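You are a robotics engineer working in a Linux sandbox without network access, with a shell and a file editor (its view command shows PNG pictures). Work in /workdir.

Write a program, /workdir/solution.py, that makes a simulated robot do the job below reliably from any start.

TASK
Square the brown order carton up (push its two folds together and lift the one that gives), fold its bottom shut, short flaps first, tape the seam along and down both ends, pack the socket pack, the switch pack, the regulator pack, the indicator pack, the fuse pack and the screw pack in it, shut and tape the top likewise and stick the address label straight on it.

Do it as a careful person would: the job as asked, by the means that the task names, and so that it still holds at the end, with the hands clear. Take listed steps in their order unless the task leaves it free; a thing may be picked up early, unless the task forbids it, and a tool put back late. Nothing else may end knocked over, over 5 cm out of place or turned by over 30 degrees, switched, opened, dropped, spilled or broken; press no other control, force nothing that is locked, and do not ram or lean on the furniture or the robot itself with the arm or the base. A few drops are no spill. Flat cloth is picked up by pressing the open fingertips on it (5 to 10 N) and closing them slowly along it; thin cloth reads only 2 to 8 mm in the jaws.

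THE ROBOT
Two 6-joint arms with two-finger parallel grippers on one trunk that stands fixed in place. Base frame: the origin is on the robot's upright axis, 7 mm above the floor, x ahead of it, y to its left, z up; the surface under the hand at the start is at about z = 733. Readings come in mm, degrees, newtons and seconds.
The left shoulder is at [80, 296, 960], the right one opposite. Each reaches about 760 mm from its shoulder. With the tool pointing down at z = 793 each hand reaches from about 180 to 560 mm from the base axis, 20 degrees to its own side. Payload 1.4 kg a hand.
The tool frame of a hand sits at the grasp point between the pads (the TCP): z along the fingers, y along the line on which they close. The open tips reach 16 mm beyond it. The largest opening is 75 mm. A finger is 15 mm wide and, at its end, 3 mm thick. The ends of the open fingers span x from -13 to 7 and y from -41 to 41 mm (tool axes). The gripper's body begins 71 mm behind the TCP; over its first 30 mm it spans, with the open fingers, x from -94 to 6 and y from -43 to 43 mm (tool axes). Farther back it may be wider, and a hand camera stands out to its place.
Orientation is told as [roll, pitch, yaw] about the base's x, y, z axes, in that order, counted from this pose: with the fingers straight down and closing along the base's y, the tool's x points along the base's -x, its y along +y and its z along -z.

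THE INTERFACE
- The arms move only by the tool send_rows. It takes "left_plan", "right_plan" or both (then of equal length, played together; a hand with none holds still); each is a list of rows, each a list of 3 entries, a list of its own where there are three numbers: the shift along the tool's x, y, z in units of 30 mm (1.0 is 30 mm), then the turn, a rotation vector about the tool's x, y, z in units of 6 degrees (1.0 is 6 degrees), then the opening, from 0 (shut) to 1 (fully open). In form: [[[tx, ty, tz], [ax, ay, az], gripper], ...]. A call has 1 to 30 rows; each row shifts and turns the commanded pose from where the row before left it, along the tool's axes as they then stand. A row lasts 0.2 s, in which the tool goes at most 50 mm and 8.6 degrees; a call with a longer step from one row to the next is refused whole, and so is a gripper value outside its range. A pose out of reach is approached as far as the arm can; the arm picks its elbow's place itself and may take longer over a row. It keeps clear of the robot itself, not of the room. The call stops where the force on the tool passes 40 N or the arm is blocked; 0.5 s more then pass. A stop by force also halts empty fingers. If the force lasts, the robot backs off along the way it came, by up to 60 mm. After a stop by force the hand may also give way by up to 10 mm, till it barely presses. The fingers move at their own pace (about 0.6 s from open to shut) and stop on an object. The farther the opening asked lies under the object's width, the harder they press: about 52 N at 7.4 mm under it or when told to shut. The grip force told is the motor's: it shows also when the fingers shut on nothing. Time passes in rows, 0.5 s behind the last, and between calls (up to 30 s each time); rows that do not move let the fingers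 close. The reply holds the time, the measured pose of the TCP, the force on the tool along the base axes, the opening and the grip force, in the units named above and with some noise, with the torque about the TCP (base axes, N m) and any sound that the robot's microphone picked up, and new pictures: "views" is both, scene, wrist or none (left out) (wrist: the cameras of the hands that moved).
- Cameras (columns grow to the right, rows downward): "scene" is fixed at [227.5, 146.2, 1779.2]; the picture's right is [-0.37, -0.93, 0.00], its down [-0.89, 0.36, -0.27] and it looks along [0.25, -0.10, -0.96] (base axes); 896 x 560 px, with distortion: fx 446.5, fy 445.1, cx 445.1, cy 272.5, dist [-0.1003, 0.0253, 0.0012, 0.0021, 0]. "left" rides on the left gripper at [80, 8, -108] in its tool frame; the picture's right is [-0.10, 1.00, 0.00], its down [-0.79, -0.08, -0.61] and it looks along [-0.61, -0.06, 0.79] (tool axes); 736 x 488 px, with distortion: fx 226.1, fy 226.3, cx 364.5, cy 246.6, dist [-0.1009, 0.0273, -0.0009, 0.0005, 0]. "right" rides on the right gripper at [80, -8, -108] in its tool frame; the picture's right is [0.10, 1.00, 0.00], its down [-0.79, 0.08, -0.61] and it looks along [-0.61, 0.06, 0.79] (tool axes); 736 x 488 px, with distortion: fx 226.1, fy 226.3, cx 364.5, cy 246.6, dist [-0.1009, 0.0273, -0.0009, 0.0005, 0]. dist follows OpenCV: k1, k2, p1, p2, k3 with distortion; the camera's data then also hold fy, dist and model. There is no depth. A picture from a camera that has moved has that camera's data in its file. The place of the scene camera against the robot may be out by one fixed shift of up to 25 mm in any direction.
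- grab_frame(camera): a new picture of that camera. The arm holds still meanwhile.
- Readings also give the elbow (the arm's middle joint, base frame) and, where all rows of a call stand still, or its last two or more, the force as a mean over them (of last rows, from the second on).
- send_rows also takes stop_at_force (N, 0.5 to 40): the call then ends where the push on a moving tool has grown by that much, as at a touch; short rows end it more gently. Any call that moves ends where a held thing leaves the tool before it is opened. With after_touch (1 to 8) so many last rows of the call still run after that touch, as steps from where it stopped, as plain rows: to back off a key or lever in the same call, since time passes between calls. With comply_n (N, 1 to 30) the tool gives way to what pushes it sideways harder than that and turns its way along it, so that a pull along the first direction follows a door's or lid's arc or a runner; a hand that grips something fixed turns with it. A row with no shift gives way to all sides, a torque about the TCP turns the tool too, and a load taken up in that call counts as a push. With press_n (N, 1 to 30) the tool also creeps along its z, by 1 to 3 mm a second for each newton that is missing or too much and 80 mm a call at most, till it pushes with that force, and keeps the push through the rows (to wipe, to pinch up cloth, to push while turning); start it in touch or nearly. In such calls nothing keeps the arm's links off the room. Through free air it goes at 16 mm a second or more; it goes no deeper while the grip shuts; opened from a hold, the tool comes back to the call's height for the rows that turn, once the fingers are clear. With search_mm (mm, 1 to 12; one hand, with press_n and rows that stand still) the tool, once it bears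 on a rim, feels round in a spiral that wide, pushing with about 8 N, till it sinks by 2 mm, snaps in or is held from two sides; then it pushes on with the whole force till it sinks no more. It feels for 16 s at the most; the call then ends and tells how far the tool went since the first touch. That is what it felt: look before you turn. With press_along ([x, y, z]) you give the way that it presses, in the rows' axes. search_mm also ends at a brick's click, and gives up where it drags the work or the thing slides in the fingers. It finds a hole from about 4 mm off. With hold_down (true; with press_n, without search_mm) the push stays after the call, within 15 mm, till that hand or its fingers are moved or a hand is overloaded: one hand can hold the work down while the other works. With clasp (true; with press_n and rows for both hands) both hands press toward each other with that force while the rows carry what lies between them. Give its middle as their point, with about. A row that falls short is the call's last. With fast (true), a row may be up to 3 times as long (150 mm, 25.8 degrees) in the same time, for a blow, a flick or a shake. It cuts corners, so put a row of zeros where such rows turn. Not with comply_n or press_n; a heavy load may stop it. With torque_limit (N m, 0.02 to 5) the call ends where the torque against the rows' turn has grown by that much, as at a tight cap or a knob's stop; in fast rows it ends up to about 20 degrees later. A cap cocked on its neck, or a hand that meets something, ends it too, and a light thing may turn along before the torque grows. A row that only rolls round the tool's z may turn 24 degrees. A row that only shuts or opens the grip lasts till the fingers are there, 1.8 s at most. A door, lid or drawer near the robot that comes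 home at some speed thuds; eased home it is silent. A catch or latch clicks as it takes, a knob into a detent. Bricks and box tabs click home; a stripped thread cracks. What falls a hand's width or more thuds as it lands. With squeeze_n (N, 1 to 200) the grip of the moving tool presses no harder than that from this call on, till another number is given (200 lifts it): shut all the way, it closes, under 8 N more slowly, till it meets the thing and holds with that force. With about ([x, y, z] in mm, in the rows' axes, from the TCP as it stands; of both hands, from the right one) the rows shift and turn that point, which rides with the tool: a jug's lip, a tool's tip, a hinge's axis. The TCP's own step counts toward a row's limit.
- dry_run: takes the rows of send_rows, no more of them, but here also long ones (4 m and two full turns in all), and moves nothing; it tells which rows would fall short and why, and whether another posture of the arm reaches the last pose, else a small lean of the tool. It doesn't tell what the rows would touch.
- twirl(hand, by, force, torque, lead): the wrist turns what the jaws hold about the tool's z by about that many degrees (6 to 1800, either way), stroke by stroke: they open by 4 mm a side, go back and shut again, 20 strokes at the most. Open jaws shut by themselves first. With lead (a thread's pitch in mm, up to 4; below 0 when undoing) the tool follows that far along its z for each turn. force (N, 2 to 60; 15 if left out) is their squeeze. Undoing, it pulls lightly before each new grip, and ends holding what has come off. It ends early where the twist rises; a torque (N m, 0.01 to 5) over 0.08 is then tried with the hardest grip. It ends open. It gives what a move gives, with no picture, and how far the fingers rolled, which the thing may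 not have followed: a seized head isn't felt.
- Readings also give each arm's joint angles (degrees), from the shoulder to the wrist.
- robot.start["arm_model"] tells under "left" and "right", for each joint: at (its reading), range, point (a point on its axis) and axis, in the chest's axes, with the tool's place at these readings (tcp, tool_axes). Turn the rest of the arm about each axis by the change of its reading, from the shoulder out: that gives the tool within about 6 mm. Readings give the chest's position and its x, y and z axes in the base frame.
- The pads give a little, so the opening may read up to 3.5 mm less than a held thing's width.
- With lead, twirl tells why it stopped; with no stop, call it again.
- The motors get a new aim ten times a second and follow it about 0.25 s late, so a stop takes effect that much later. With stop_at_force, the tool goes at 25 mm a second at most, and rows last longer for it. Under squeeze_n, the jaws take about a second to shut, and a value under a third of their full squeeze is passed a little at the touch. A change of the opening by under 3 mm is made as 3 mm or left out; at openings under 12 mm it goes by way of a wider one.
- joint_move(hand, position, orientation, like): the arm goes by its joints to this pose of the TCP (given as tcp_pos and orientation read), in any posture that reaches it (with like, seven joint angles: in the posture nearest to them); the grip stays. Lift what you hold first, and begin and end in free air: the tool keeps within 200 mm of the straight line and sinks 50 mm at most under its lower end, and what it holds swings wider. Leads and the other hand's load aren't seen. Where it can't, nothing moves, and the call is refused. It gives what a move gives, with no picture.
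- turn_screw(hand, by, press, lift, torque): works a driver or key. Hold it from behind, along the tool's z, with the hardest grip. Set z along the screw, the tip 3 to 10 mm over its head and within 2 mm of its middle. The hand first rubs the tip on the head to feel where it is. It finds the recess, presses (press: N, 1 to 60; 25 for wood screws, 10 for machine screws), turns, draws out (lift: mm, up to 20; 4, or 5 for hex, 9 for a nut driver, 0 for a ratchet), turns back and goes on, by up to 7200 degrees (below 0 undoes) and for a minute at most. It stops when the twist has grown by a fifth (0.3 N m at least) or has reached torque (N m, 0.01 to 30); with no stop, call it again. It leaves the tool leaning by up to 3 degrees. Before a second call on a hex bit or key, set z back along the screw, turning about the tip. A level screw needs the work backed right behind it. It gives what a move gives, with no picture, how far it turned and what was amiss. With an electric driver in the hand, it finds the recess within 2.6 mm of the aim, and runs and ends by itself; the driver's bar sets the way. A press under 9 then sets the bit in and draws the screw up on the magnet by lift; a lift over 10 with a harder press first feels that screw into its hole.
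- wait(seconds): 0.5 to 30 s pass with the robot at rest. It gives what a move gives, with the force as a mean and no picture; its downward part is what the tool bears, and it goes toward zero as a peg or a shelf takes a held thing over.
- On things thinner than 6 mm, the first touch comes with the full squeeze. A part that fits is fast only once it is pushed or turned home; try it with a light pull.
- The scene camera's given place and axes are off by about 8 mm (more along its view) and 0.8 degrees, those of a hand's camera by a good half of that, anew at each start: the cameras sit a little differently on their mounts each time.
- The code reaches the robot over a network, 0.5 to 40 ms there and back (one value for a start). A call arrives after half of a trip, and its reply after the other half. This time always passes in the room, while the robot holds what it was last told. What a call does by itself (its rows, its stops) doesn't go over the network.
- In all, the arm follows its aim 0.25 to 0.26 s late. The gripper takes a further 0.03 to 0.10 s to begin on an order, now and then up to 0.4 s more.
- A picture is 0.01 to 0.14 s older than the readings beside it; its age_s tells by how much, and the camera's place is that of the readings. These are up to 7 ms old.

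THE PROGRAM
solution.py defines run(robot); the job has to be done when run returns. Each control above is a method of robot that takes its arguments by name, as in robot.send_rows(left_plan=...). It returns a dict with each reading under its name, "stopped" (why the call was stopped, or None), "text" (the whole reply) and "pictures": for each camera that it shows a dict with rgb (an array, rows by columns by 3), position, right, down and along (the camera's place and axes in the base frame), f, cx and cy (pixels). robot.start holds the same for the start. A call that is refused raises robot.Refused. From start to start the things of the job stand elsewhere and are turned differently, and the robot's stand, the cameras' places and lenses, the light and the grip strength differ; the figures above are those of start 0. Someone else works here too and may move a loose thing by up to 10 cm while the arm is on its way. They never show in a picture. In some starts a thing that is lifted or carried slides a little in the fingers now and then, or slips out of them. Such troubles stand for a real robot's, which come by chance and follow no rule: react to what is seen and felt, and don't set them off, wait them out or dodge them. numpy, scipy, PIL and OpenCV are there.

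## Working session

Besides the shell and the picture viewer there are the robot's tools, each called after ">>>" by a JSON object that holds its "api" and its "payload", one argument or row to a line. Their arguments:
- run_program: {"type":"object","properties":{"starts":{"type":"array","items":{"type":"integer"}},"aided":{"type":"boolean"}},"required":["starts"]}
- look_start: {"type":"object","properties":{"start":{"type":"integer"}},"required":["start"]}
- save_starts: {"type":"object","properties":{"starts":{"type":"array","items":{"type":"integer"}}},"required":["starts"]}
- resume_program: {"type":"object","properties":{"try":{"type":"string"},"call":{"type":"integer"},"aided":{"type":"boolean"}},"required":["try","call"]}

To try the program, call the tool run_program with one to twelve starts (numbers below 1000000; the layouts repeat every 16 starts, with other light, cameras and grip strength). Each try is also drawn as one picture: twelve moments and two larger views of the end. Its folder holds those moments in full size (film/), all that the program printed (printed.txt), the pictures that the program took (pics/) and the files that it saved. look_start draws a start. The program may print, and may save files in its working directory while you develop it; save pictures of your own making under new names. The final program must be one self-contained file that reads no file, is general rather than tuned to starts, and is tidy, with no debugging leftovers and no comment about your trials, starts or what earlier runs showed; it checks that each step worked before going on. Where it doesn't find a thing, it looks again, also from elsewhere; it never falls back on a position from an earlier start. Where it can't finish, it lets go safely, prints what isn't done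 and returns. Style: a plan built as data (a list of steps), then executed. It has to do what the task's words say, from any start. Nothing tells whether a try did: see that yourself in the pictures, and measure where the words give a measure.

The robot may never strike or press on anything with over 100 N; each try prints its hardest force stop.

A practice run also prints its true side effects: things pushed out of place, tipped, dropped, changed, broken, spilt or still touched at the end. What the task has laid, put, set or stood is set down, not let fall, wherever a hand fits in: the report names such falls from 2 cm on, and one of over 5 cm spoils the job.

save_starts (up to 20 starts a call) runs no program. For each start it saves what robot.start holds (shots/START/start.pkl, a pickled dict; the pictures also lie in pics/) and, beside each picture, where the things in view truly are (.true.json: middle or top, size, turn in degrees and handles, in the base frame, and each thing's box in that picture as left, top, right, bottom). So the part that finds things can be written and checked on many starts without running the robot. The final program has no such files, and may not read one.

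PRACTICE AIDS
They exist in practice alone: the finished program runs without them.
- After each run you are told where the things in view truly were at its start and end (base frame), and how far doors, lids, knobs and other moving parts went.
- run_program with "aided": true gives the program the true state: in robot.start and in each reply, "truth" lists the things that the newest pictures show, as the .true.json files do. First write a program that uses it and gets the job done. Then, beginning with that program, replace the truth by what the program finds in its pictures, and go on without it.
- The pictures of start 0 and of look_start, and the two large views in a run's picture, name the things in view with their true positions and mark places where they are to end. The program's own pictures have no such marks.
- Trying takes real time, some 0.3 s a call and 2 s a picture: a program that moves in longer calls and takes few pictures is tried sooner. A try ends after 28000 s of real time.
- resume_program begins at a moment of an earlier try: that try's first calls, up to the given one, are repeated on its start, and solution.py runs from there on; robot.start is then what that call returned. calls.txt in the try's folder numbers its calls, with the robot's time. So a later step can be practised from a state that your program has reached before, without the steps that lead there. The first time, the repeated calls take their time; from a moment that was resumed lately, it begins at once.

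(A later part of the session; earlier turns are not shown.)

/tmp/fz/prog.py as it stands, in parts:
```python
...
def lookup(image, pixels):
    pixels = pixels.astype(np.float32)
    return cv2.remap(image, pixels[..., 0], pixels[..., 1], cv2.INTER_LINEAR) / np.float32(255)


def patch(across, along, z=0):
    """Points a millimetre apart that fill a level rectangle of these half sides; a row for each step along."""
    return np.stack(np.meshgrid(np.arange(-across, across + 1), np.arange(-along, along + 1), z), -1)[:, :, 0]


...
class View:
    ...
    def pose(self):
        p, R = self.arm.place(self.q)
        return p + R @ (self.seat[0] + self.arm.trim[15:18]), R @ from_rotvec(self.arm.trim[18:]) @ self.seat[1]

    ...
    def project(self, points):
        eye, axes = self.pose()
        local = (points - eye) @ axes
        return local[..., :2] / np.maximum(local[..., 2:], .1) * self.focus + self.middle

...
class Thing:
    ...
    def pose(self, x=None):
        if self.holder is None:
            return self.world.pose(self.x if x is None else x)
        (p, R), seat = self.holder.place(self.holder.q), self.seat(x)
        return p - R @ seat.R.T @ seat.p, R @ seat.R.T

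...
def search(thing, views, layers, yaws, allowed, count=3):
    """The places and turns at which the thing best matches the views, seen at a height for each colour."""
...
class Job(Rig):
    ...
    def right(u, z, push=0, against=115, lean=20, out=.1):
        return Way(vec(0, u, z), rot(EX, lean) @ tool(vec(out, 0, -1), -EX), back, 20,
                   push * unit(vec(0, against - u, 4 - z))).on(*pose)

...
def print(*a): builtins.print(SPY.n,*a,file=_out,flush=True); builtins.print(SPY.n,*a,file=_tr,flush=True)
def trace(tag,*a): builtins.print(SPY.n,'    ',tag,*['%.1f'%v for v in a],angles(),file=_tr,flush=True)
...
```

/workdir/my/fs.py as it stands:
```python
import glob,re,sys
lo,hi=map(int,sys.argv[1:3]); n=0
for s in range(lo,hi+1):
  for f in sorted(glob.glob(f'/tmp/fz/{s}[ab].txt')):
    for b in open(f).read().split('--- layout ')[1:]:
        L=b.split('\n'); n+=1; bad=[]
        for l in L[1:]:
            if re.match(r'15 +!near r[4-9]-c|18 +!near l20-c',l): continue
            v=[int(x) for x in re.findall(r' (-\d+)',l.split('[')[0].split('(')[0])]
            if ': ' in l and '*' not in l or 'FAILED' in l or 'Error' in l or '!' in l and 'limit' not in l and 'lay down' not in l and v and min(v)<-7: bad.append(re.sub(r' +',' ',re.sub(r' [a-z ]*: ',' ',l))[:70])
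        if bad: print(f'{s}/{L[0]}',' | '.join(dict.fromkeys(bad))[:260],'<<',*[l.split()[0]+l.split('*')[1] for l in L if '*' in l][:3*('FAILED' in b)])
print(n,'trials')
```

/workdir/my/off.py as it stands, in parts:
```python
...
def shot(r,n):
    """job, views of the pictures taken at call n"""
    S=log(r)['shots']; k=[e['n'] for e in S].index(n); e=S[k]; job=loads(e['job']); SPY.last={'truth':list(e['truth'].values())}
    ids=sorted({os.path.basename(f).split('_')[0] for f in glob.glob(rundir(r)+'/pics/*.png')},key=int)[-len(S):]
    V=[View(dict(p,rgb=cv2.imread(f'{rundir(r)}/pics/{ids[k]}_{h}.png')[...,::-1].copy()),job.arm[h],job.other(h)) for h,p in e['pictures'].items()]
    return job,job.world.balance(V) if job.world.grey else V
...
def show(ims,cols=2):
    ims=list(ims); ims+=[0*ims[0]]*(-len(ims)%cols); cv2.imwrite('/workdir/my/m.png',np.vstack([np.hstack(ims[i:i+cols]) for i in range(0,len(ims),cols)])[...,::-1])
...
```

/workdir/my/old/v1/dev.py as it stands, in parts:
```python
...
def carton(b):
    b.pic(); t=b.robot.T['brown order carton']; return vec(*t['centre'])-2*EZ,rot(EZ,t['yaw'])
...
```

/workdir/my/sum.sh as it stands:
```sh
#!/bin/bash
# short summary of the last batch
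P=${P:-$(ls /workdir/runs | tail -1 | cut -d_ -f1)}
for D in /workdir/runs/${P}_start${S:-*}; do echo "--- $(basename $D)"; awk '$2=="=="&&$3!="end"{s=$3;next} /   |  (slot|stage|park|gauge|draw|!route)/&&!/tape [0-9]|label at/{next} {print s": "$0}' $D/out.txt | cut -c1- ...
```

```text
truly, at the start (base frame, mm): brown order carton middle [427.0, 55.0, 744.0], turned -86.0 degrees; socket pack middle [499.0, 358.0, 765.0], turned -110.0 degrees; brown order carton inside top [380.0, 51.0, 821.0], turned -86.0 degrees; switch pack middle [389.0, 435.0, 765.0], turned -139.0 degrees; regulator pack middle [399.0, 272.0, 764.0], turned 33.0 degrees; indicator pack middle [494.0, 244.0, 757.0], turned -35.0 degrees; fuse pack middle [601.0, 265.0, 759.0], turned 12.0 degrees; screw pack middle [277.0, 410.0, 758.0], turned -1.0 degrees; address label middle [443.0, -443.0, 818.0], turned -88.0 degrees; brown order carton back bottom flap middle [346.0, -101.0, 753.0], turned to 0.0 degrees (shut 90.0, open 0.0); brown order carton front bottom flap middle [336.0, 48.0, 744.0], turned to 0.0 degrees (shut 90.0, open 0.0); brown order carton left bottom flap middle [338.0, 84.0, 751.0], turned to 0.0 degrees (shut 90.0, open 0.0); brown order carton back wall middle [437.0, -95.0, 753.0], turned to 178.0 degrees (shut 90.0, open 0.0); brown order carton left wall middle [425.0, 90.0, 751.0], turned to 2.0 degrees (shut 90.0, open 0.0); brown order carton left top flap middle [512.0, 96.0, 751.0], turned to 0.0 degrees (shut 90.0, open 0.0); brown order carton back top flap middle [529.0, -89.0, 753.0], turned to 0.0 degrees (shut 90.0, open 0.0)
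truly, at the end (base frame, mm): brown order carton middle [485.0, 5.0, 797.0], turned -92.0 degrees; address label middle [434.0, 6.0, 852.0], turned -1.0 degrees; label feeder middle [469.0, -442.0, 780.0], turned -88.0 degrees; red tape gun middle [412.0, -270.0, 772.0], turned 4.0 degrees; brown order carton left top flap middle [413.0, 78.0, 846.0], turned to 91.7 degrees (shut 90.0, open 0.0); brown order carton left wall middle [413.0, 116.0, 798.0], turned to 87.4 degrees (shut 90.0, open 0.0); brown order carton right top flap middle [403.0, -69.0, 846.0], turned to 91.0 degrees (shut 90.0, open 0.0); brown order carton right wall middle [403.0, -107.0, 798.0], turned to 87.4 degrees (shut 90.0, open 0.0); brown order carton front top flap middle [447.0, 6.0, 850.0], turned to 90.3 degrees (shut 90.0, open 0.0); brown order carton back top flap middle [369.0, 3.0, 851.0], turned to 90.2 degrees (shut 90.0, open 0.0); brown order carton back wall middle [331.0, 5.0, 798.0], turned to 92.6 degrees (shut 90.0, open 0.0)
truly, parts that move: brown order carton back bottom flap turns from 90 (shut) to 0 (open) degrees: 0 at the start, 0 to 90.4 on the way, 90 at the end; brown order carton front bottom flap turns from 90 (shut) to 0 (open) degrees: 0 at the start, 0 to 90.4 on the way, 90 at the end; brown order carton left bottom flap turns from 90 (shut) to 0 (open) degrees: 0 at the start, 0 to 151.9 on the way, 89.7 at the end; brown order carton back wall turns from 90 (shut) to 0 (open) degrees: 178 at the start, 45 to 178 on the way, 92.6 at the end; brown order carton left wall turns from 90 (shut) to 0 (open) degrees: 2 at the start, 2 to 135 on the way, 87.4 at the end; brown order carton left top flap turns from 90 (shut) to 0 (open) degrees: 0 at the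 start, -1.5 to 151.4 on the way, 91.7 at the end; brown order carton back top flap turns from 90 (shut) to 0 (open) degrees: 0 at the start, 0 to 90.3 on the way, 90.2 at the end; brown order carton front top flap turns from 90 (shut) to 0 (open) degrees: 0 at the start, -0.6 to 90.4 on the way, 90.3 at the end

start 135: the program ran to its end; ended at 1386 s after 570 calls; force stops 0; side effects: none; picture: runs/096_start135/film.png
truly, at the start (base frame, mm): brown order carton middle [314.0, 146.0, 734.0], turned -55.0 degrees; socket pack middle [158.0, 512.0, 754.0], turned -73.0 degrees; brown order carton inside top [276.0, 119.0, 811.0], turned -55.0 degrees; switch pack middle [406.0, 405.0, 754.0], turned -135.0 degrees; regulator pack middle [310.0, 585.0, 753.0], turned 178.0 degrees; indicator pack middle [225.0, 329.0, 746.0], turned -134.0 degrees; fuse pack middle [532.0, 191.0, 748.0], turned 92.0 degrees; screw pack middle [502.0, 482.0, 747.0], turned 4.0 degrees; address label middle [589.0, -313.0, 808.0], turned -112.0 degrees; brown order carton back bottom flap middle [327.0, -29.0, 743.0], turned to 0.0 degrees (shut 90.0, open 0.0); brown order carton front bottom flap middle [240.0, 93.0, 734.0], turned to 0.0 degrees (shut 90.0, open 0.0); brown order carton left bottom flap middle [222.0, 124.0, 741.0], turned to 0.0 degrees (shut 90.0, open 0.0); brown order carton back wall middle [401.0, 24.0, 743.0], turned to 178.0 degrees (shut 90.0, open 0.0); brown order carton left wall middle [294.0, 175.0, 741.0], turned to 2.0 degrees (shut 90.0, open 0.0); brown order carton back top flap middle [475.0, 77.0, 743.0], turned to 0.0 degrees (shut 90.0, open 0.0); brown order carton front top flap middle [389.0, 199.0,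 734.0], turned to 0.0 degrees (shut 90.0, open 0.0)
truly, at the end (base frame, mm): brown order carton middle [495.0, 117.0, 787.0], turned -93.0 degrees; address label middle [446.0, 118.0, 843.0], turned -4.0 degrees; brown order carton left top flap middle [424.0, 192.0, 836.0], turned to 90.6 degrees (shut 90.0, open 0.0); brown order carton left wall middle [425.0, 230.0, 787.0], turned to 87.4 degrees (shut 90.0, open 0.0); brown order carton back top flap middle [380.0, 118.0, 840.0], turned to 90.2 degrees (shut 90.0, open 0.0); brown order carton front top flap middle [457.0, 119.0, 841.0], turned to 89.9 degrees (shut 90.0, open 0.0); label feeder middle [613.0, -323.0, 770.0], turned -112.0 degrees; brown order carton back wall middle [342.0, 120.0, 787.0], turned to 92.6 degrees (shut 90.0, open 0.0); brown order carton right top flap middle [412.0, 45.0, 837.0], turned to 90.1 degrees (shut 90.0, open 0.0); red tape gun middle [493.0, -118.0, 761.0], turned 6.0 degrees; carton leaflet middle [727.0, 180.0, 865.0], turned -82.0 degrees; brown order carton right wall middle [412.0, 7.0, 787.0], turned to 87.4 degrees (shut 90.0, open 0.0)
truly, parts that move: brown order carton back bottom flap turns from 90 (shut) to 0 (open) degrees: 0 at the start, 0 to 90.4 on the way, 90 at the end; brown order carton front bottom flap turns from 90 (shut) to 0 (open) degrees: 0 at the start, 0 to 90.4 on the way, 90 at the end; brown order carton left bottom flap turns from 90 (shut) to 0 (open) degrees: 0 at the start, 0 to 151.8 on the way, 89.7 at the end; brown order carton back wall turns from 90 (shut) to 0 (open) degrees: 178 at the start, 45 to 178 on the way, 92.6 at the end; brown order carton left wall turns from 90 (shut) to 0 (open) degrees: 2 at the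 start, 2 to 135 on the way, 87.4 at the end; brown order carton back top flap turns from 90 (shut) to 0 (open) degrees: 0 at the start, 0 to 90.3 on the way, 90.2 at the end; brown order carton front top flap turns from 90 (shut) to 0 (open) degrees: 0 at the start, 0 to 90.3 on the way, 89.9 at the end; brown order carton left top flap turns from 90 (shut) to 0 (open) degrees: 0 at the start, -1.5 to 149.6 on the way, 90.6 at the end

start 136: the program ran to its end; ended at 1329 s after 561 calls; force stops 0; side effects: none; picture: runs/096_start136/film.png
truly, at the start (base frame, mm): brown order carton middle [393.0, 168.0, 751.0], turned -67.0 degrees; socket pack middle [450.0, 486.0, 771.0], turned -56.0 degrees; brown order carton inside top [349.0, 149.0, 827.0], turned -67.0 degrees; switch pack middle [317.0, 369.0, 771.0], turned -98.0 degrees; regulator pack middle [627.0, 375.0, 770.0], turned -23.0 degrees; indicator pack middle [718.0, 209.0, 763.0], turned 36.0 degrees; fuse pack middle [604.0, 243.0, 765.0], turned -67.0 degrees; screw pack middle [532.0, 324.0, 764.0], turned 2.0 degrees; address label middle [369.0, -438.0, 824.0], turned -90.0 degrees; brown order carton back bottom flap middle [368.0, -6.0, 760.0], turned to 0.0 degrees (shut 90.0, open 0.0); brown order carton left wall middle [379.0, 200.0, 757.0], turned to 2.0 degrees (shut 90.0, open 0.0); brown order carton left top flap middle [459.0, 235.0, 757.0], turned to 0.0 degrees (shut 90.0, open 0.0); brown order carton left bottom flap middle [298.0, 165.0, 757.0], turned to 0.0 degrees (shut 90.0, open 0.0); brown order carton front bottom flap middle [309.0, 132.0, 751.0], turned to 0.0 degrees (shut 90.0, open 0.0); brown order carton back wall middle [452.0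, 30.0, 760.0], turned to 178.0 degrees (shut 90.0, open 0.0); brown order carton front top flap middle [476.0, 204.0, 751.0], turned to 0.0 degrees (shut 90.0, open 0.0)
truly, at the end (base frame, mm): brown order carton middle [489.0, 0.0, 804.0], turned -97.0 degrees; address label middle [439.0, 8.0, 859.0], turned -7.0 degrees; label feeder middle [395.0, -439.0, 786.0], turned -90.0 degrees; red tape gun middle [412.0, -263.0, 778.0], turned -13.0 degrees; brown order carton left top flap middle [422.0, 79.0, 851.0], turned to 92.9 degrees (shut 90.0, open 0.0); brown order carton left wall middle [424.0, 117.0, 804.0], turned to 87.4 degrees (shut 90.0, open 0.0); brown order carton right top flap middle [402.0, -67.0, 853.0], turned to 89.9 degrees (shut 90.0, open 0.0); brown order carton right wall middle [399.0, -105.0, 804.0], turned to 87.4 degrees (shut 90.0, open 0.0); brown order carton back top flap middle [373.0, 7.0, 857.0], turned to 90.2 degrees (shut 90.0, open 0.0); brown order carton front top flap middle [451.0, 5.0, 857.0], turned to 90.2 degrees (shut 90.0, open 0.0); brown order carton back wall middle [335.0, 11.0, 804.0], turned to 92.6 degrees (shut 90.0, open 0.0)
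truly, parts that move: brown order carton back bottom flap turns from 90 (shut) to 0 (open) degrees: 0 at the start, 0 to 90.3 on the way, 90 at the end; brown order carton left wall turns from 90 (shut) to 0 (open) degrees: 2 at the start, 2 to 135 on the way, 87.4 at the end; brown order carton left top flap turns from 90 (shut) to 0 (open) degrees: 0 at the start, -1 to 153.3 on the way, 92.9 at the end; brown order carton left bottom flap turns from 90 (shut) to 0 (open) degrees: 0 at the start, 0 to 152.6 on the way, 89.7 at the end; brown order carton front bottom flap turns from 90 (shut) to 0 (open) degrees: 0 at the start, 0 to 90.4 on the way, 90 at the end; brown order carton back wall turns from 90 (shut) to 0 (open) degrees: 178 at the start, 45 to 178 on the way, 92.6 at the end; brown order carton front top flap turns from 90 (shut) to 0 (open) degrees: 0 at the start, 0 to 90.4 on the way, 90.2 at the end; brown order carton right bottom flap turns from 90 (shut) to 0 (open) degrees: -0 at the start, -0 to 148.2 on the way, 89.7 at the end

start 137: the program ran to its end; ended at 1393 s after 577 calls; force stops 0; side effects: none; picture: runs/096_start137/film.png
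truly, at the start (base frame, mm): brown order carton middle [393.0, 2.0, 735.0], turned -93.0 degrees; socket pack middle [305.0, 208.0, 755.0], turned -88.0 degrees; brown order carton inside top [346.0, 5.0, 811.0], turned -93.0 degrees; switch pack middle [317.0, 401.0, 755.0], turned 124.0 degrees; regulator pack middle [598.0, 79.0, 754.0], turned 57.0 degrees; indicator pack middle [490.0, 281.0, 747.0], turned 145.0 degrees; fuse pack middle [420.0, 174.0, 749.0], turned -61.0 degrees; screw pack middle [608.0, 161.0, 748.0], turned -24.0 degrees; address label middle [438.0, -506.0, 808.0], turned -93.0 degrees; brown order carton back bottom flap middle [293.0, -142.0, 744.0], turned to 0.0 degrees (shut 90.0, open 0.0); brown order carton front bottom flap middle [302.0, 7.0, 735.0], turned to 0.0 degrees (shut 90.0, open 0.0); brown order carton left bottom flap middle [308.0, 42.0, 741.0], turned to 0.0 degrees (shut 90.0, open 0.0); brown order carton back wall middle [384.0, -148.0, 744.0], turned to 178.0 degrees (shut 90.0, open 0.0); brown order carton left wall middle [395.0, 37.0, 741.0], turned to 2.0 degrees (shut 90.0, open 0.0); brown order carton back top flap middle [475.0, -153.0, 744.0], turned to 0.0 degrees (shut 90.0, open 0.0); brown order carton front top flap middle [484.0, -3.0, 735.0], turned to 0.0 degrees (shut 90.0, open 0.0)
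truly, at the end (base frame, mm): brown order carton middle [492.0, 11.0, 788.0], turned -94.0 degrees; address label middle [440.0, 18.0, 843.0], turned -5.0 degrees; red tape gun middle [389.0, -355.0, 762.0], turned -4.0 degrees; label feeder middle [464.0, -508.0, 770.0], turned -93.0 degrees; brown order carton left top flap middle [422.0, 87.0, 837.0], turned to 90.0 degrees (shut 90.0, open 0.0); brown order carton left wall middle [423.0, 125.0, 788.0], turned to 87.4 degrees (shut 90.0, open 0.0); brown order carton right top flap middle [408.0, -59.0, 836.0], turned to 91.9 degrees (shut 90.0, open 0.0); brown order carton right wall middle [406.0, -98.0, 788.0], turned to 87.4 degrees (shut 90.0, open 0.0); brown order carton back top flap middle [376.0, 14.0, 841.0], turned to 90.2 degrees (shut 90.0, open 0.0); brown order carton front top flap middle [453.0, 14.0, 841.0], turned to 90.2 degrees (shut 90.0, open 0.0); brown order carton back wall middle [338.0, 17.0, 788.0], turned to 92.6 degrees (shut 90.0, open 0.0)
truly, parts that move: brown order carton back bottom flap turns from 90 (shut) to 0 (open) degrees: 0 at the start, 0 to 90.4 on the way, 90 at the end; brown order carton front bottom flap turns from 90 (shut) to 0 (open) degrees: 0 at the start, 0 to 90.4 on the way, 90 at the end; brown order carton left bottom flap turns from 90 (shut) to 0 (open) degrees: 0 at the start, 0 to 152.1 on the way, 89.7 at the end; brown order carton back wall turns from 90 (shut) to 0 (open) degrees: 178 at the start, 45 to 178 on the way, 92.6 at the end; brown order carton left wall turns from 90 (shut) to 0 (open) degrees: 2 at the start, 2 to 135 on the way, 87.4 at the end; brown order carton back top flap turns from 90 (shut) to 0 (open) degrees: 0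 at the start, 0 to 90.4 on the way, 90.2 at the end; brown order carton front top flap turns from 90 (shut) to 0 (open) degrees: 0 at the start, 0 to 90.3 on the way, 90.2 at the end; brown order carton left top flap turns from 90 (shut) to 0 (open) degrees: 0 at the start, -1.5 to 148.5 on the way, 90 at the end

start 138: the program ran to its end; ended at 1393 s after 590 calls; force stops 0; side effects: none; picture: runs/096_start138/film.png
truly, at the start (base frame, mm): brown order carton middle [489.0, 69.0, 736.0], turned -88.0 degrees; socket pack middle [602.0, 272.0, 756.0], turned 158.0 degrees; brown order carton inside top [442.0, 67.0, 813.0], turned -88.0 degrees; switch pack middle [410.0, 289.0, 756.0], turned -162.0 degrees; regulator pack middle [705.0, 265.0, 755.0], turned -99.0 degrees; indicator pack middle [496.0, 355.0, 748.0], turned 168.0 degrees; fuse pack middle [696.0, 123.0, 750.0], turned -18.0 degrees; screw pack middle [704.0, 338.0, 749.0], turned 59.0 degrees; address label middle [525.0, -463.0, 810.0], turned -125.0 degrees; brown order carton back bottom flap middle [404.0, -84.0, 745.0], turned to 0.0 degrees (shut 90.0, open 0.0); brown order carton front bottom flap middle [397.0, 66.0, 736.0], turned to 0.0 degrees (shut 90.0, open 0.0); brown order carton back wall middle [495.0, -81.0, 745.0], turned to 178.0 degrees (shut 90.0, open 0.0); brown order carton left bottom flap middle [400.0, 101.0, 743.0], turned to 0.0 degrees (shut 90.0, open 0.0); brown order carton left wall middle [487.0, 104.0, 743.0], turned to 2.0 degrees (shut 90.0, open 0.0); brown order carton back top flap middle [586.0, -77.0, 745.0], turned to 0.0 degrees (shut 90.0, open 0.0); brown order carton front top flap middle [580.0, 73.0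, 736.0], turned to 0.0 degrees (shut 90.0, open 0.0)
truly, at the end (base frame, mm): brown order carton middle [484.0, 2.0, 789.0], turned -95.0 degrees; address label middle [434.0, 5.0, 844.0], turned -5.0 degrees; label feeder middle [547.0, -478.0, 772.0], turned -125.0 degrees; brown order carton left top flap middle [416.0, 79.0, 839.0], turned to 90.2 degrees (shut 90.0, open 0.0); brown order carton left wall middle [418.0, 117.0, 789.0], turned to 87.4 degrees (shut 90.0, open 0.0); brown order carton right top flap middle [399.0, -68.0, 837.0], turned to 91.8 degrees (shut 90.0, open 0.0); brown order carton right wall middle [397.0, -106.0, 789.0], turned to 87.4 degrees (shut 90.0, open 0.0); red tape gun middle [595.0, -273.0, 763.0], turned 2.0 degrees; brown order carton back top flap middle [369.0, 6.0, 842.0], turned to 90.2 degrees (shut 90.0, open 0.0); brown order carton front top flap middle [446.0, 5.0, 842.0], turned to 90.3 degrees (shut 90.0, open 0.0); brown order carton back wall middle [331.0, 9.0, 789.0], turned to 92.6 degrees (shut 90.0, open 0.0)
truly, parts that move: brown order carton back bottom flap turns from 90 (shut) to 0 (open) degrees: 0 at the start, 0 to 90.4 on the way, 90 at the end; brown order carton front bottom flap turns from 90 (shut) to 0 (open) degrees: 0 at the start, 0 to 90.4 on the way, 90 at the end; brown order carton back wall turns from 90 (shut) to 0 (open) degrees: 178 at the start, 45 to 178 on the way, 92.6 at the end; brown order carton left bottom flap turns from 90 (shut) to 0 (open) degrees: 0 at the start, 0 to 150.4 on the way, 89.7 at the end; brown order carton left wall turns from 90 (shut) to 0 (open) degrees: 2 at the start, 2 to 135 on the way, 87.4 at the end; brown order carton back top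 flap turns from 90 (shut) to 0 (open) degrees: 0 at the start, 0 to 90.4 on the way, 90.2 at the end; brown order carton front top flap turns from 90 (shut) to 0 (open) degrees: 0 at the start, 0 to 90.3 on the way, 90.3 at the end; brown order carton left top flap turns from 90 (shut) to 0 (open) degrees: 0 at the start, -1.5 to 149 on the way, 90.2 at the end

start 139: the program ran to its end; ended at 1354 s after 557 calls; force stops 0; side effects: none; picture: runs/096_start139/film.png
truly, at the start (base frame, mm): brown order carton middle [533.0, 242.0, 749.0], turned -89.0 degrees; socket pack middle [505.0, 566.0, 769.0], turned -94.0 degrees; brown order carton inside top [486.0, 242.0, 826.0], turned -89.0 degrees; switch pack middle [381.0, 609.0, 769.0], turned 8.0 degrees; regulator pack middle [670.0, 584.0, 768.0], turned 17.0 degrees; indicator pack middle [366.0, 398.0, 761.0], turned -156.0 degrees; fuse pack middle [399.0, 498.0, 763.0], turned 171.0 degrees; screw pack middle [717.0, 488.0, 762.0], turned -83.0 degrees; address label middle [726.0, -303.0, 823.0], turned -110.0 degrees; brown order carton left bottom flap middle [445.0, 277.0, 756.0], turned to 0.0 degrees (shut 90.0, open 0.0); brown order carton back bottom flap middle [443.0, 91.0, 758.0], turned to 0.0 degrees (shut 90.0, open 0.0); brown order carton right bottom flap middle [447.0, 56.0, 752.0], turned to -0.0 degrees (shut 90.0, open 0.0); brown order carton front bottom flap middle [442.0, 241.0, 749.0], turned to 0.0 degrees (shut 90.0, open 0.0); brown order carton left wall middle [533.0, 277.0, 756.0], turned to 2.0 degrees (shut 90.0, open 0.0); brown order carton back wall middle [534.0, 92.0, 758.0], turned to 178.0 degrees (shut 90.0, open 0.0); brown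 order carton left top flap middle [620.0, 278.0, 756.0], turned to 0.0 degrees (shut 90.0, open 0.0)
truly, at the end (base frame, mm): brown order carton middle [533.0, 90.0, 802.0], turned -89.0 degrees; address label middle [482.0, 84.0, 857.0], turned 2.0 degrees; brown order carton left top flap middle [457.0, 159.0, 852.0], turned to 90.1 degrees (shut 90.0, open 0.0); brown order carton left wall middle [454.0, 197.0, 802.0], turned to 87.4 degrees (shut 90.0, open 0.0); brown order carton back top flap middle [418.0, 81.0, 855.0], turned to 90.2 degrees (shut 90.0, open 0.0); brown order carton front top flap middle [495.0, 89.0, 855.0], turned to 90.3 degrees (shut 90.0, open 0.0); brown order carton back wall middle [380.0, 81.0, 802.0], turned to 92.6 degrees (shut 90.0, open 0.0); brown order carton right top flap middle [457.0, 12.0, 850.0], turned to 91.8 degrees (shut 90.0, open 0.0); brown order carton right wall middle [459.0, -27.0, 802.0], turned to 87.4 degrees (shut 90.0, open 0.0); label feeder middle [750.0, -312.0, 785.0], turned -110.0 degrees; red tape gun middle [613.0, -114.0, 776.0], turned 19.0 degrees
truly, parts that move: brown order carton left bottom flap turns from 90 (shut) to 0 (open) degrees: 0 at the start, 0 to 151.9 on the way, 89.7 at the end; brown order carton back bottom flap turns from 90 (shut) to 0 (open) degrees: 0 at the start, 0 to 90.4 on the way, 90 at the end; brown order carton right bottom flap turns from 90 (shut) to 0 (open) degrees: -0 at the start, -0 to 150.9 on the way, 89.7 at the end; brown order carton front bottom flap turns from 90 (shut) to 0 (open) degrees: 0 at the start, 0 to 90.4 on the way, 90 at the end; brown order carton left wall turns from 90 (shut) to 0 (open) degrees: 2 at the start, 2 to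 135 on the way, 87.4 at the end; brown order carton back wall turns from 90 (shut) to 0 (open) degrees: 178 at the start, 45 to 178 on the way, 92.6 at the end; brown order carton left top flap turns from 90 (shut) to 0 (open) degrees: 0 at the start, -1.5 to 148.6 on the way, 90.1 at the end; brown order carton front top flap turns from 90 (shut) to 0 (open) degrees: 0 at the start, -0.2 to 90.3 on the way, 90.3 at the end
```

```bash
cd /workdir; N=34 bash my/sum.sh | grep -v "label at\|tape 3 1[12] 3 True\|== end"; python3 my/fs.py 3 9
```

```text
--- 096_start128
2: 67 move the packs aside: stopped in row 5 (left hand): the held thing left the tool; the commanded pose is now the measured one
11: 270    tape 2 13 3 True
25: 531    tape 1 5 1 True
25: 541 tape the top seam: the tape has not stuck all the way
25: 620    tape 0 0 0 False
25: 630 tape the top seam: the tape does not hold the flaps
--- 096_start129
--- 096_start130
--- 096_start131
--- 096_start132
17: 312 pack the regulator pack: the left hand is held up
--- 096_start133
--- 096_start134
--- 096_start135
4: 72 bring the packs within reach: the jaws closed to 0 mm on the indicator pack
20: 354 pack the screw pack: stopped in row 5 (left hand): the held thing left the tool; the commanded pose is now the measured on
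--- 096_start136
17: 307 pack the regulator pack: stopped in row 5 (left hand): the held thing left the tool; the commanded pose is now the measure
--- 096_start137
11: 245    tape 2 12 3 True
19: 350 pack the fuse pack: the left hand is held up
25: 517    tape 4 11 2 True
--- 096_start138
--- 096_start139
3/8 28 !ease right -101 | 28 !near r-guard -11 r18-body 1 r17-body 2 <<
3/9 1 there is no free place for the tape gun | 1 FAILED << 1slip tape [229 -373 3]
4/2 28 !ease right -102 <<
4/7 27 there is no free place for the tape gun | 27 FAILED << 17moved regu [348 642 -3] 27slip tape [457 -340 -138]
4/10 27 the tape gun is not back in its place | 27 FAILED << 1slip tape [525 -380 15] 4moved scre [623 328 57] 15slip sock [506 570 -105] (44, 50, 62)
6/11 13 !near r17-tape gun -10 | 14 !near r17-tape gun -13 <<
6/14 4 the socket pack is hemmed in | 4 FAILED << 2moved swit [517 442 65]
7/8 28 !ease right -101 <<
8/7 4 !ease left -159 | 4 !near l-guard -53 l7-body -51 | 4 !near l9-body -20 | 4 !near l10-body -28 l14-body -23 l12-body -11 | 4 !near l9-body -27 | 4 !ease left -158 | 4 !near l4-body -47 l5-body -9 | 4 !near l11-body -16 | 4 !near l11-body -23 l17-body -7 | 4  <<
112 trials
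```

```bash
cd /workdir && cp -r src my/old/src096 && awk '$1>=215 && $1<=272 || $1>=476 && $1<=720' runs/096_start128/trace.txt | grep -v "fold\|heard" | awk '/roll/{k++; if(k%4)next} {print}' | cut -c1-120 | head -90
```

```text
218      roll -126.5 -31.0 -1.5 1.6 -8.3 lw87 bb90 lb91 rb92 fb90
223      roll -102.0 13.0 3.0 -6.4 0.8 lw87 bb90 lb91 rb92 fb90
227      roll -78.0 13.0 -1.2 -6.6 1.5 lw87 bb90 lb91 rb92 fb90
231      roll -54.0 13.0 -0.1 -7.7 1.0 lw87 bb90 lb91 rb92 fb90
235      roll -30.0 13.0 0.1 -6.5 0.6 lw87 bb90 lb91 rb92 fb90
241      roll -9.0 13.0 -0.1 -4.6 0.4 lw87 bb90 lb91 rb92 fb90
245      roll 15.0 13.0 -0.2 -3.4 0.1 lw87 bb90 lb91 rb92 fb90
249      roll 39.0 13.0 -0.7 -1.4 -0.3 lw87 bb90 lb91 rb92 fb90
253      roll 63.0 13.0 0.5 -5.9 -0.3 lw87 bb90 lb91 rb92 fb90
257      roll 87.0 13.0 -0.2 -2.5 -0.6 lw87 bb90 lb91 rb92 fb90
262      roll 126.5 -18.0 2.6 2.0 1.6 lw87 bb90 lb91 rb92 fb90
266      roll 126.5 -42.0 0.0 2.1 3.3 lw87 bb90 lb91 rb92 fb90
270    tape 2 13 3 True
477      roll -126.5 -45.0 -3.6 1.4 -6.2 lw87 lb90 bt90 lt92 rt91 ft90
481      roll -126.5 -17.0 -0.1 2.2 -8.5 lw87 lb90 bt90 lt92 rt91 ft90
486      roll -90.0 13.0 1.2 -16.0 -5.0 lw87 lb90 bt90 lt92 rt91 ft90
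490      roll -66.0 13.0 0.6 -9.7 -5.2 lw87 lb90 bt90 lt92 rt91 ft90
494      roll -42.0 13.0 -1.8 -8.0 -5.6 lw87 lb90 bt90 lt92 rt91 ft90
500      roll -21.0 13.0 -1.2 -8.1 -5.6 lw87 lb90 fb90 bt90 lt92 rt91 ft90
504      roll 3.0 13.0 -1.3 -6.6 -6.1 lw87 lb90 fb90 bt90 lt92 rt91 ft90
508      roll 27.0 13.0 0.2 -4.7 -6.0 lw87 lb90 fb90 bt90 lt92 rt91 ft90
512      roll 51.0 13.0 -0.1 -2.3 -6.1 lw87 lb90 fb90 bt90 lt92 rt91 ft90
516      roll 75.0 13.0 -0.4 -3.6 -5.8 lw87 lb90 fb90 bt90 lt92 rt91 ft90
520      roll 99.0 13.0 -0.2 -7.1 -5.8 lw87 lb90 fb90 bt90 lt92 rt91 ft90
525      roll 126.5 -30.0 1.3 -0.6 2.7 lw87 lb90 fb90 bt90 lt92 rt91 ft90
529      roll 126.5 -54.0 1.0 -0.4 2.3 lw87 lb90 fb90 bt90 lt92 rt91 ft90
531    tape 1 5 1 True
536    down [3 -9 11] held err [1 2 5]
541    see carton [436 -14 62 92 90 90 101 94] d [-0 0 -0] 0.78 err [4 -2 0] lw87 bb90 lb90 bt90 lt92 rt91 ft90
541 tape the top seam: the tape has not stuck all the way
553    see carton [436 -14 62 92 90 90 109 98] d [-0 0 0] 0.75 err [3 -1 0] 
553    see tape [574 -319 -72] d [-7 -2 1] 0.69  
553    see label [390 -500 -3] d [-1 -0 -0] 0.84 err [-1 -0 -0] 
555    see tape [573 -312 -72] d [-1 7 -0] 0.37 err [0 5 0] 
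556      reach -0.4 1.1 1.1 bb90 fb90 bt90
558    took tape gun miss [-1 1 -0] width 21.8 held err [-3 4 42]
560    see carton [437 -16 62 92 90 90 111 102] d [1 -1 -0] 0.80 err [4 -3 0] lw87 bb90 bt90 lt92 ft90
560    see tape [-2 -3 9] d [-2 -3 9] 0.18 held err [-0 -1 25] 
562    shut [-6 -1 -4] lw87 lb90 fb90 bt90 lt92 ft90
568      roll -126.5 -31.0 -0.3 1.4 -8.1 lw87 lb90 fb90 bt90 lt92 ft90
573      roll -102.0 13.0 0.6 -2.1 -2.3 lw87 lb90 fb90 bt90 lt92 ft90
577      roll -78.0 13.0 3.0 -16.2 -3.1 lw87 lb90 fb90 bt90 lt92 ft90
581      roll -54.0 13.0 -0.6 -6.6 -2.8 lw87 lb90 fb90 bt90 lt92 ft90
585      roll -30.0 13.0 0.2 -5.9 -3.2 lw87 lb90 fb90 bt90 lt92 ft90
591      roll -9.0 13.0 -0.2 -5.3 -3.2 lw87 lb90 fb90 bt90 lt92 ft90
595      roll 15.0 13.0 0.3 -5.4 -3.6 lw87 lb90 fb90 bt90 lt92 ft90
599      roll 39.0 13.0 -0.2 -1.0 -3.9 lw87 lb90 fb90 bt90 lt92 ft90
603      roll 63.0 13.0 0.9 -4.0 -3.7 lw87 lb90 fb90 bt90 lt92 ft90
607      roll 87.0 13.0 0.2 -2.2 -4.2 lw87 lb90 fb90 bt90 lt92 ft90
612      roll 126.5 -18.0 1.4 2.1 -1.0 lw87 lb90 fb90 bt90 lt92 ft90
616      roll 126.5 -42.0 0.9 2.0 0.4 lw87 lb90 fb90 bt90 lt92 ft90
620    tape 0 0 0 False
625    down [8 -3 27] held err [-2 1 27]
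630    see carton [436 -14 62 92 90 90 102 92] d [0 0 0] 0.76 err [3 -1 0] lw87 bb90 lb90 bt90 lt92 rt91 ft90
630 tape the top seam: the tape does not hold the flaps
642    see carton [437 -15 62 92 90 90 109 89] d [1 -1 -0] 0.76 err [4 -2 0] 
642    see tape [578 -319 -70] d [-5 -4 3] 0.69  
642    see label [390 -500 -3] d [-0 0 -0] 0.84 err [-1 -0 -0] 
644    see tape [576 -313 -70] d [-1 7 -0] 0.45 err [1 4 0] 
645      reach -2.0 0.7 0.1 bb90 bt90 rt91
647    took tape gun miss [-1 1 -2] width 21.8 held err [-9 3 -2]
649    see carton [437 -15 62 92 90 90 110 96] d [0 -1 0] 0.80 err [4 -3 0] lw87 lb90 bt90 lt92 ft90
649    see tape [-6 1 -3] d [-6 1 -3] 0.39 held err [1 -1 1] 
651    shut [-4 -2 -3] lw87 lb90 fb90 bt90 lt92 ft90
655      roll -126.5 -45.0 -0.2 2.5 -3.4 lw87 lb90 fb90 bt90 lt92 ft90
659      roll -126.5 -17.0 -0.5 3.0 -4.1 lw87 lb90 fb90 bt90 lt92 ft90
664      roll -90.0 13.0 2.3 -4.1 -3.7 lw87 lb90 fb90 bt90 lt92 ft90
668      roll -66.0 13.0 0.8 -4.8 -4.1 lw87 lb90 fb90 bt90 lt92 ft90
672      roll -42.0 13.0 -0.2 -5.8 -4.5 lw87 lb90 fb90 bt90 lt92 ft90
678      roll -21.0 13.0 -0.4 -6.1 -4.6 lw87 lb90 fb90 bt90 lt92 ft90
682      roll 3.0 13.0 -1.4 -2.3 -5.1 lw87 lb90 fb90 bt90 lt92 ft90
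686      roll 27.0 13.0 -0.9 -1.8 -5.2 lw87 lb90 fb90 bt90 lt92 ft90
690      roll 51.0 13.0 -0.4 0.3 -5.5 lw87 lb90 fb90 bt90 lt92 ft90
694      roll 75.0 13.0 0.8 -0.9 -5.1 lw87 lb90 fb90 bt90 lt92 ft90
698      roll 99.0 13.0 -0.5 -3.4 -5.0 lw87 lb90 fb90 bt90 lt92 ft90
703      roll 126.5 -30.0 2.3 1.1 6.4 lw87 lb90 fb90 bt90 lt92 ft90
707      roll 126.5 -54.0 -2.1 0.6 4.6 lw87 lb90 fb90 bt90 lt92 ft90
709    tape 3 12 3 True
714    down [1 -4 9] held err [-0 2 5]
719    see carton [436 -14 62 92 90 90 99 89] d [-1 2 0] 0.77 err [3 -1 0] lw87 bb90 lb90 bt90 lt92 rt91 ft90
719 == 26 set the carton for the label t1543 real 2251
```

```bash
cd /workdir && python3 - <<'E'
import cv2
im=cv2.imread('runs/096_start128/film.png'); print(im.shape); h=im.shape[0]
cv2.imwrite('my/m.png',im[int(h*.58):])
E
```

```text
(1000, 1280, 3)
```

View /workdir/my/m.png

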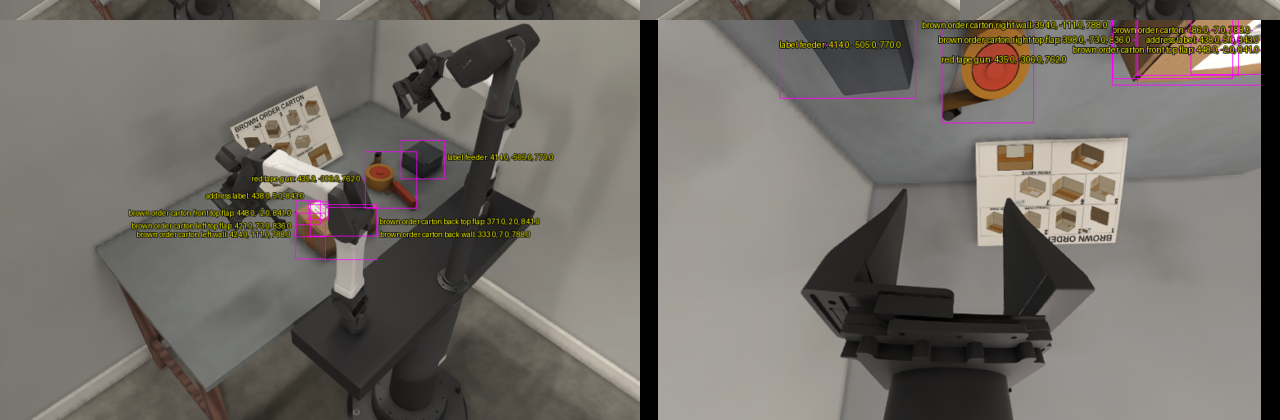

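```bash
cd /workdir && python3 - <<'E'
import glob,re
rows=[]
for f in sorted(glob.glob('runs/0[89]*/trace.txt')):
    if f[5:8]<'085': continue
    took=see=None; tape=None
    for l in open(f):
        if 'took tape' in l: took=l.split('held err')[-1].strip()
        if 'see tape' in l and 'held err' in l: see=re.search(r'see tape (\[.*?\]) d \[.*?\] ([\d.]+) held err (\[.*?\])',l).groups()
        m=re.search(r'tape (\d+) (\d+) (\d+) (\w+)',l)
        if m: tape=m.groups()
        if tape and ' down ' in l and see:
            rows.append((float(see[1]),f[5:8]+f.split('start')[1].split('/')[0],took,see[0],see[2],' '.join(tape),l.split('held err')[-1].strip())); tape=None
print(len(rows),[r[0] for r in sorted(rows)][::6])
z=lambda s:abs(int(s.strip('[]').split()[2]))
for r in sorted(rows):
    t=r[5].split()
    if r[0]<.28 or int(t[0])<3 or int(t[1])<11 or int(t[2])<3 or z(r[3])>5 or z(r[6])>5: print(*r)
E
```

```text
116 [0.18, 0.36, 0.38, 0.39, 0.41, 0.42, 0.43, 0.43, 0.43, 0.44, 0.44, 0.45, 0.45, 0.46, 0.46, 0.47, 0.48, 0.49, 0.5, 0.53]
0.18 096128 [-3 4 42] [-2 -3 9] [-0 -1 25] 0 0 0 False [-2 1 27]
0.34 096128 [-6 3 -1] [-1 -1 -2] [1 -2 -3] 2 13 3 True [-5 2 1]
0.34 096128 [-6 3 2] [-3 1 -2] [2 -1 1] 1 5 1 True [1 2 5]
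0.37 08780 [-6 0 5] [-1 -3 1] [3 -0 0] 3 12 3 True [0 -0 8]
0.42 08668 [2 2 -1] [4 -4 -1] [-0 -1 -5] 3 12 3 True [1 2 -6]
0.43 08552 [-0 1 -3] [-1 -6 -1] [0 1 -3] 3 12 3 True [3 1 -8]
0.43 08557 [-2 -1 -2] [-3 1 -1] [3 2 2] 3 12 3 True [0 0 10]
0.45 08763 [2 -0 0] [2 0 -2] [1 -1 0] 3 12 3 True [-1 1 6]
0.45 096132 [-1 1 -2] [1 -6 -2] [0 -2 -6] 3 12 3 True [1 3 -7]
0.45 096137 [-2 0 -1] [-1 -4 -2] [2 5 -0] 2 12 3 True [-3 2 2]
0.47 096137 [-3 1 -2] [-3 -1 -2] [3 1 -0] 4 11 2 True [-11 2 5]
```

```bash
cd /workdir && for rg in "212 270" "473 531" "652 709"; do set -- $rg; awk -v a=$1 -v b=$2 '$1>=a && $1<=b' runs/096_start128/trace.txt | awk '/heard/{h="*"; if(/snap/)printf("SNAP "); next} /roll/{printf("%s%d/%d(%d,%d,%d) ",h,$3,$4,$5,$6,$7); h=""}'; echo; echo; done; grep -m3 heard runs/096_start128/trace.txt; cat > /tmp/v.py <<'E'
import sys; sys.path.insert(0,'/workdir/my')
from off import *
ims=[]
for n in (541,719):
    job,V=shot('096_start128',n); o,A=job.world.carton.pose()
    for v in V:
        ims.append(np.uint8(255*lookup(v.rgb,v.project(o+(patch(220,330)*.5+(0,0,113))@A.T))).transpose(1,0,2))
show(ims); print(job.right.trim)
E
python3 /tmp/v.py
```

```text
*-126/-52(0,1,-1) -126/-45(-1,0,-5) -126/-38(-2,1,-7) *-126/-31(-1,1,-8) -126/-24(0,1,-7) -126/-17(0,1,-9) -126/-10(0,1,-10) *-102/13(3,-6,0) -96/13(0,-10,1) -90/13(-1,-15,1) -84/13(1,-6,0) *-78/13(-1,-6,1) -72/13(0,-7,1) -66/13(0,-6,1) *-60/13(-1,-6,1) -54/13(0,-7,1) -48/13(0,-8,0) -42/13(2,-8,0) *-36/13(0,-5,0) -30/13(0,-6,0) *-24/13(-1,-6,0) -21/13(0,-5,0) -15/13(0,-5,0) -9/13(0,-4,0) *-3/13(0,-2,0) 3/13(0,-6,0) 9/13(0,-2,0) *15/13(0,-3,0) 21/13(0,-2,0) 27/13(0,-3,0) *33/13(0,-4,0) 39/13(0,-1,0) *45/13(-1,0,0) 51/13(0,0,0) 57/13(0,-2,0) 63/13(0,-5,0) *69/13(0,-3,0) 75/13(1,-5,0) 81/13(0,-4,0) *87/13(0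,-2,0) 93/13(0,-3,0) 99/13(0,-3,0) *105/13(-1,-4,0) *126/-18(2,2,1) 126/-24(3,1,5) *126/-30(0,2,4) 126/-36(0,2,3) 126/-42(0,2,3) *126/-48(0,2,3) 126/-54(0,2,1) SNAP 

*-126/-52(-1,1,-3) -126/-45(-3,1,-6) -126/-38(0,1,-8) -126/-31(0,1,-6) -126/-24(0,1,-6) -126/-17(0,2,-8) -126/-10(1,2,-7) *-102/13(1,-4,-5) -96/13(3,-11,-5) -90/13(1,-16,-5) -84/13(-3,-12,-5) -78/13(1,-13,-5) -72/13(1,-8,-6) -66/13(0,-9,-5) -60/13(0,-10,-5) *-54/13(-1,-8,-5) -48/13(-1,-8,-5) -42/13(-1,-8,-5) *-36/13(-1,-7,-5) -30/13(-1,-9,-5) -24/13(0,-9,-5) -21/13(-1,-8,-5) -15/13(0,-8,-5) -9/13(-1,-6,-5) -3/13(0,-8,-5) 3/13(-1,-6,-6) 9/13(-1,-7,-5) 15/13(0,-7,-5) 21/13(0,-7,-5) 27/13(0,-4,-6) 33/13(0,-4,-6) 39/13(0,-4,-6) 45/13(0,-2,-6) 51/13(0,-2,-6) 57/13(0,-4,-6) SNAP *63/13(0,-4,-5) 69/13(0,-5,-6) 75/13(0,-3,-5) 81/13(0,-4,-5) 87/13(0,-3,-5) *93/13(0,-6,-5) 99/13(0,-7,-5) *105/13(-1,-5,-5) *126/-18(-1,0,0) 126/-24(0,0,0) 126/-30(1,0,2) 126/-36(1,0,3) 126/-42(1,0,2) 126/-48(1,0,3) 126/-54(1,0,2) SNAP 

*-126/-52(0,2,0) -126/-45(0,2,-3) *-126/-38(0,2,-2) -126/-31(-1,3,-2) -126/-24(0,2,-2) *-126/-17(0,3,-4) -126/-10(0,3,-3) *-102/13(-1,3,-4) -96/13(2,-2,-3) -90/13(2,-4,-3) -84/13(0,-4,-3) *-78/13(0,-5,-4) -72/13(0,-5,-4) -66/13(0,-4,-4) *-60/13(0,-5,-4) -54/13(1,-5,-4) -48/13(0,-5,-4) -42/13(0,-5,-4) *-36/13(0,-5,-4) -30/13(0,-7,-4) -24/13(0,-5,-4) *-21/13(0,-6,-4) -15/13(-1,-4,-4) -9/13(1,-2,-4) *-3/13(-1,-2,-4) 3/13(-1,-2,-5) *9/13(0,-1,-5) 15/13(0,0,-5) 21/13(0,-1,-5) *27/13(0,-1,-5) 33/13(0,0,-5) 39/13(1,0,-5) *45/13(0,0,-5) 51/13(0,0,-5) 57/13(1,-2,-5) 63/13(1,-1,-5) *69/13(1,0,-5) 75/13(0,0,-5) 81/13(0,-2,-5) *87/13(0,0,-4) 93/13(0,-2,-5) 99/13(0,-3,-5) *105/13(-2,-3,-5) *126/-18(2,1,2) 126/-24(2,1,5) 126/-30(2,1,6) *126/-36(0,1,4) 126/-42(0,0,4) 126/-48(-1,0,5) *126/-54(-2,0,4) SNAP 

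215      ['heard: rip'] lw87 bb90 lb91 rb92 fb90
218      ['heard: rip'] lw87 bb90 lb91 rb92 fb90
222      ['heard: rip, rip'] lw87 bb90 lb91 rb92 fb90
[-0 0 -0 -4 -2 2 0 0 0 1 -1 -1 1 0 -1 -9 2 2 -0 -0 0]
```

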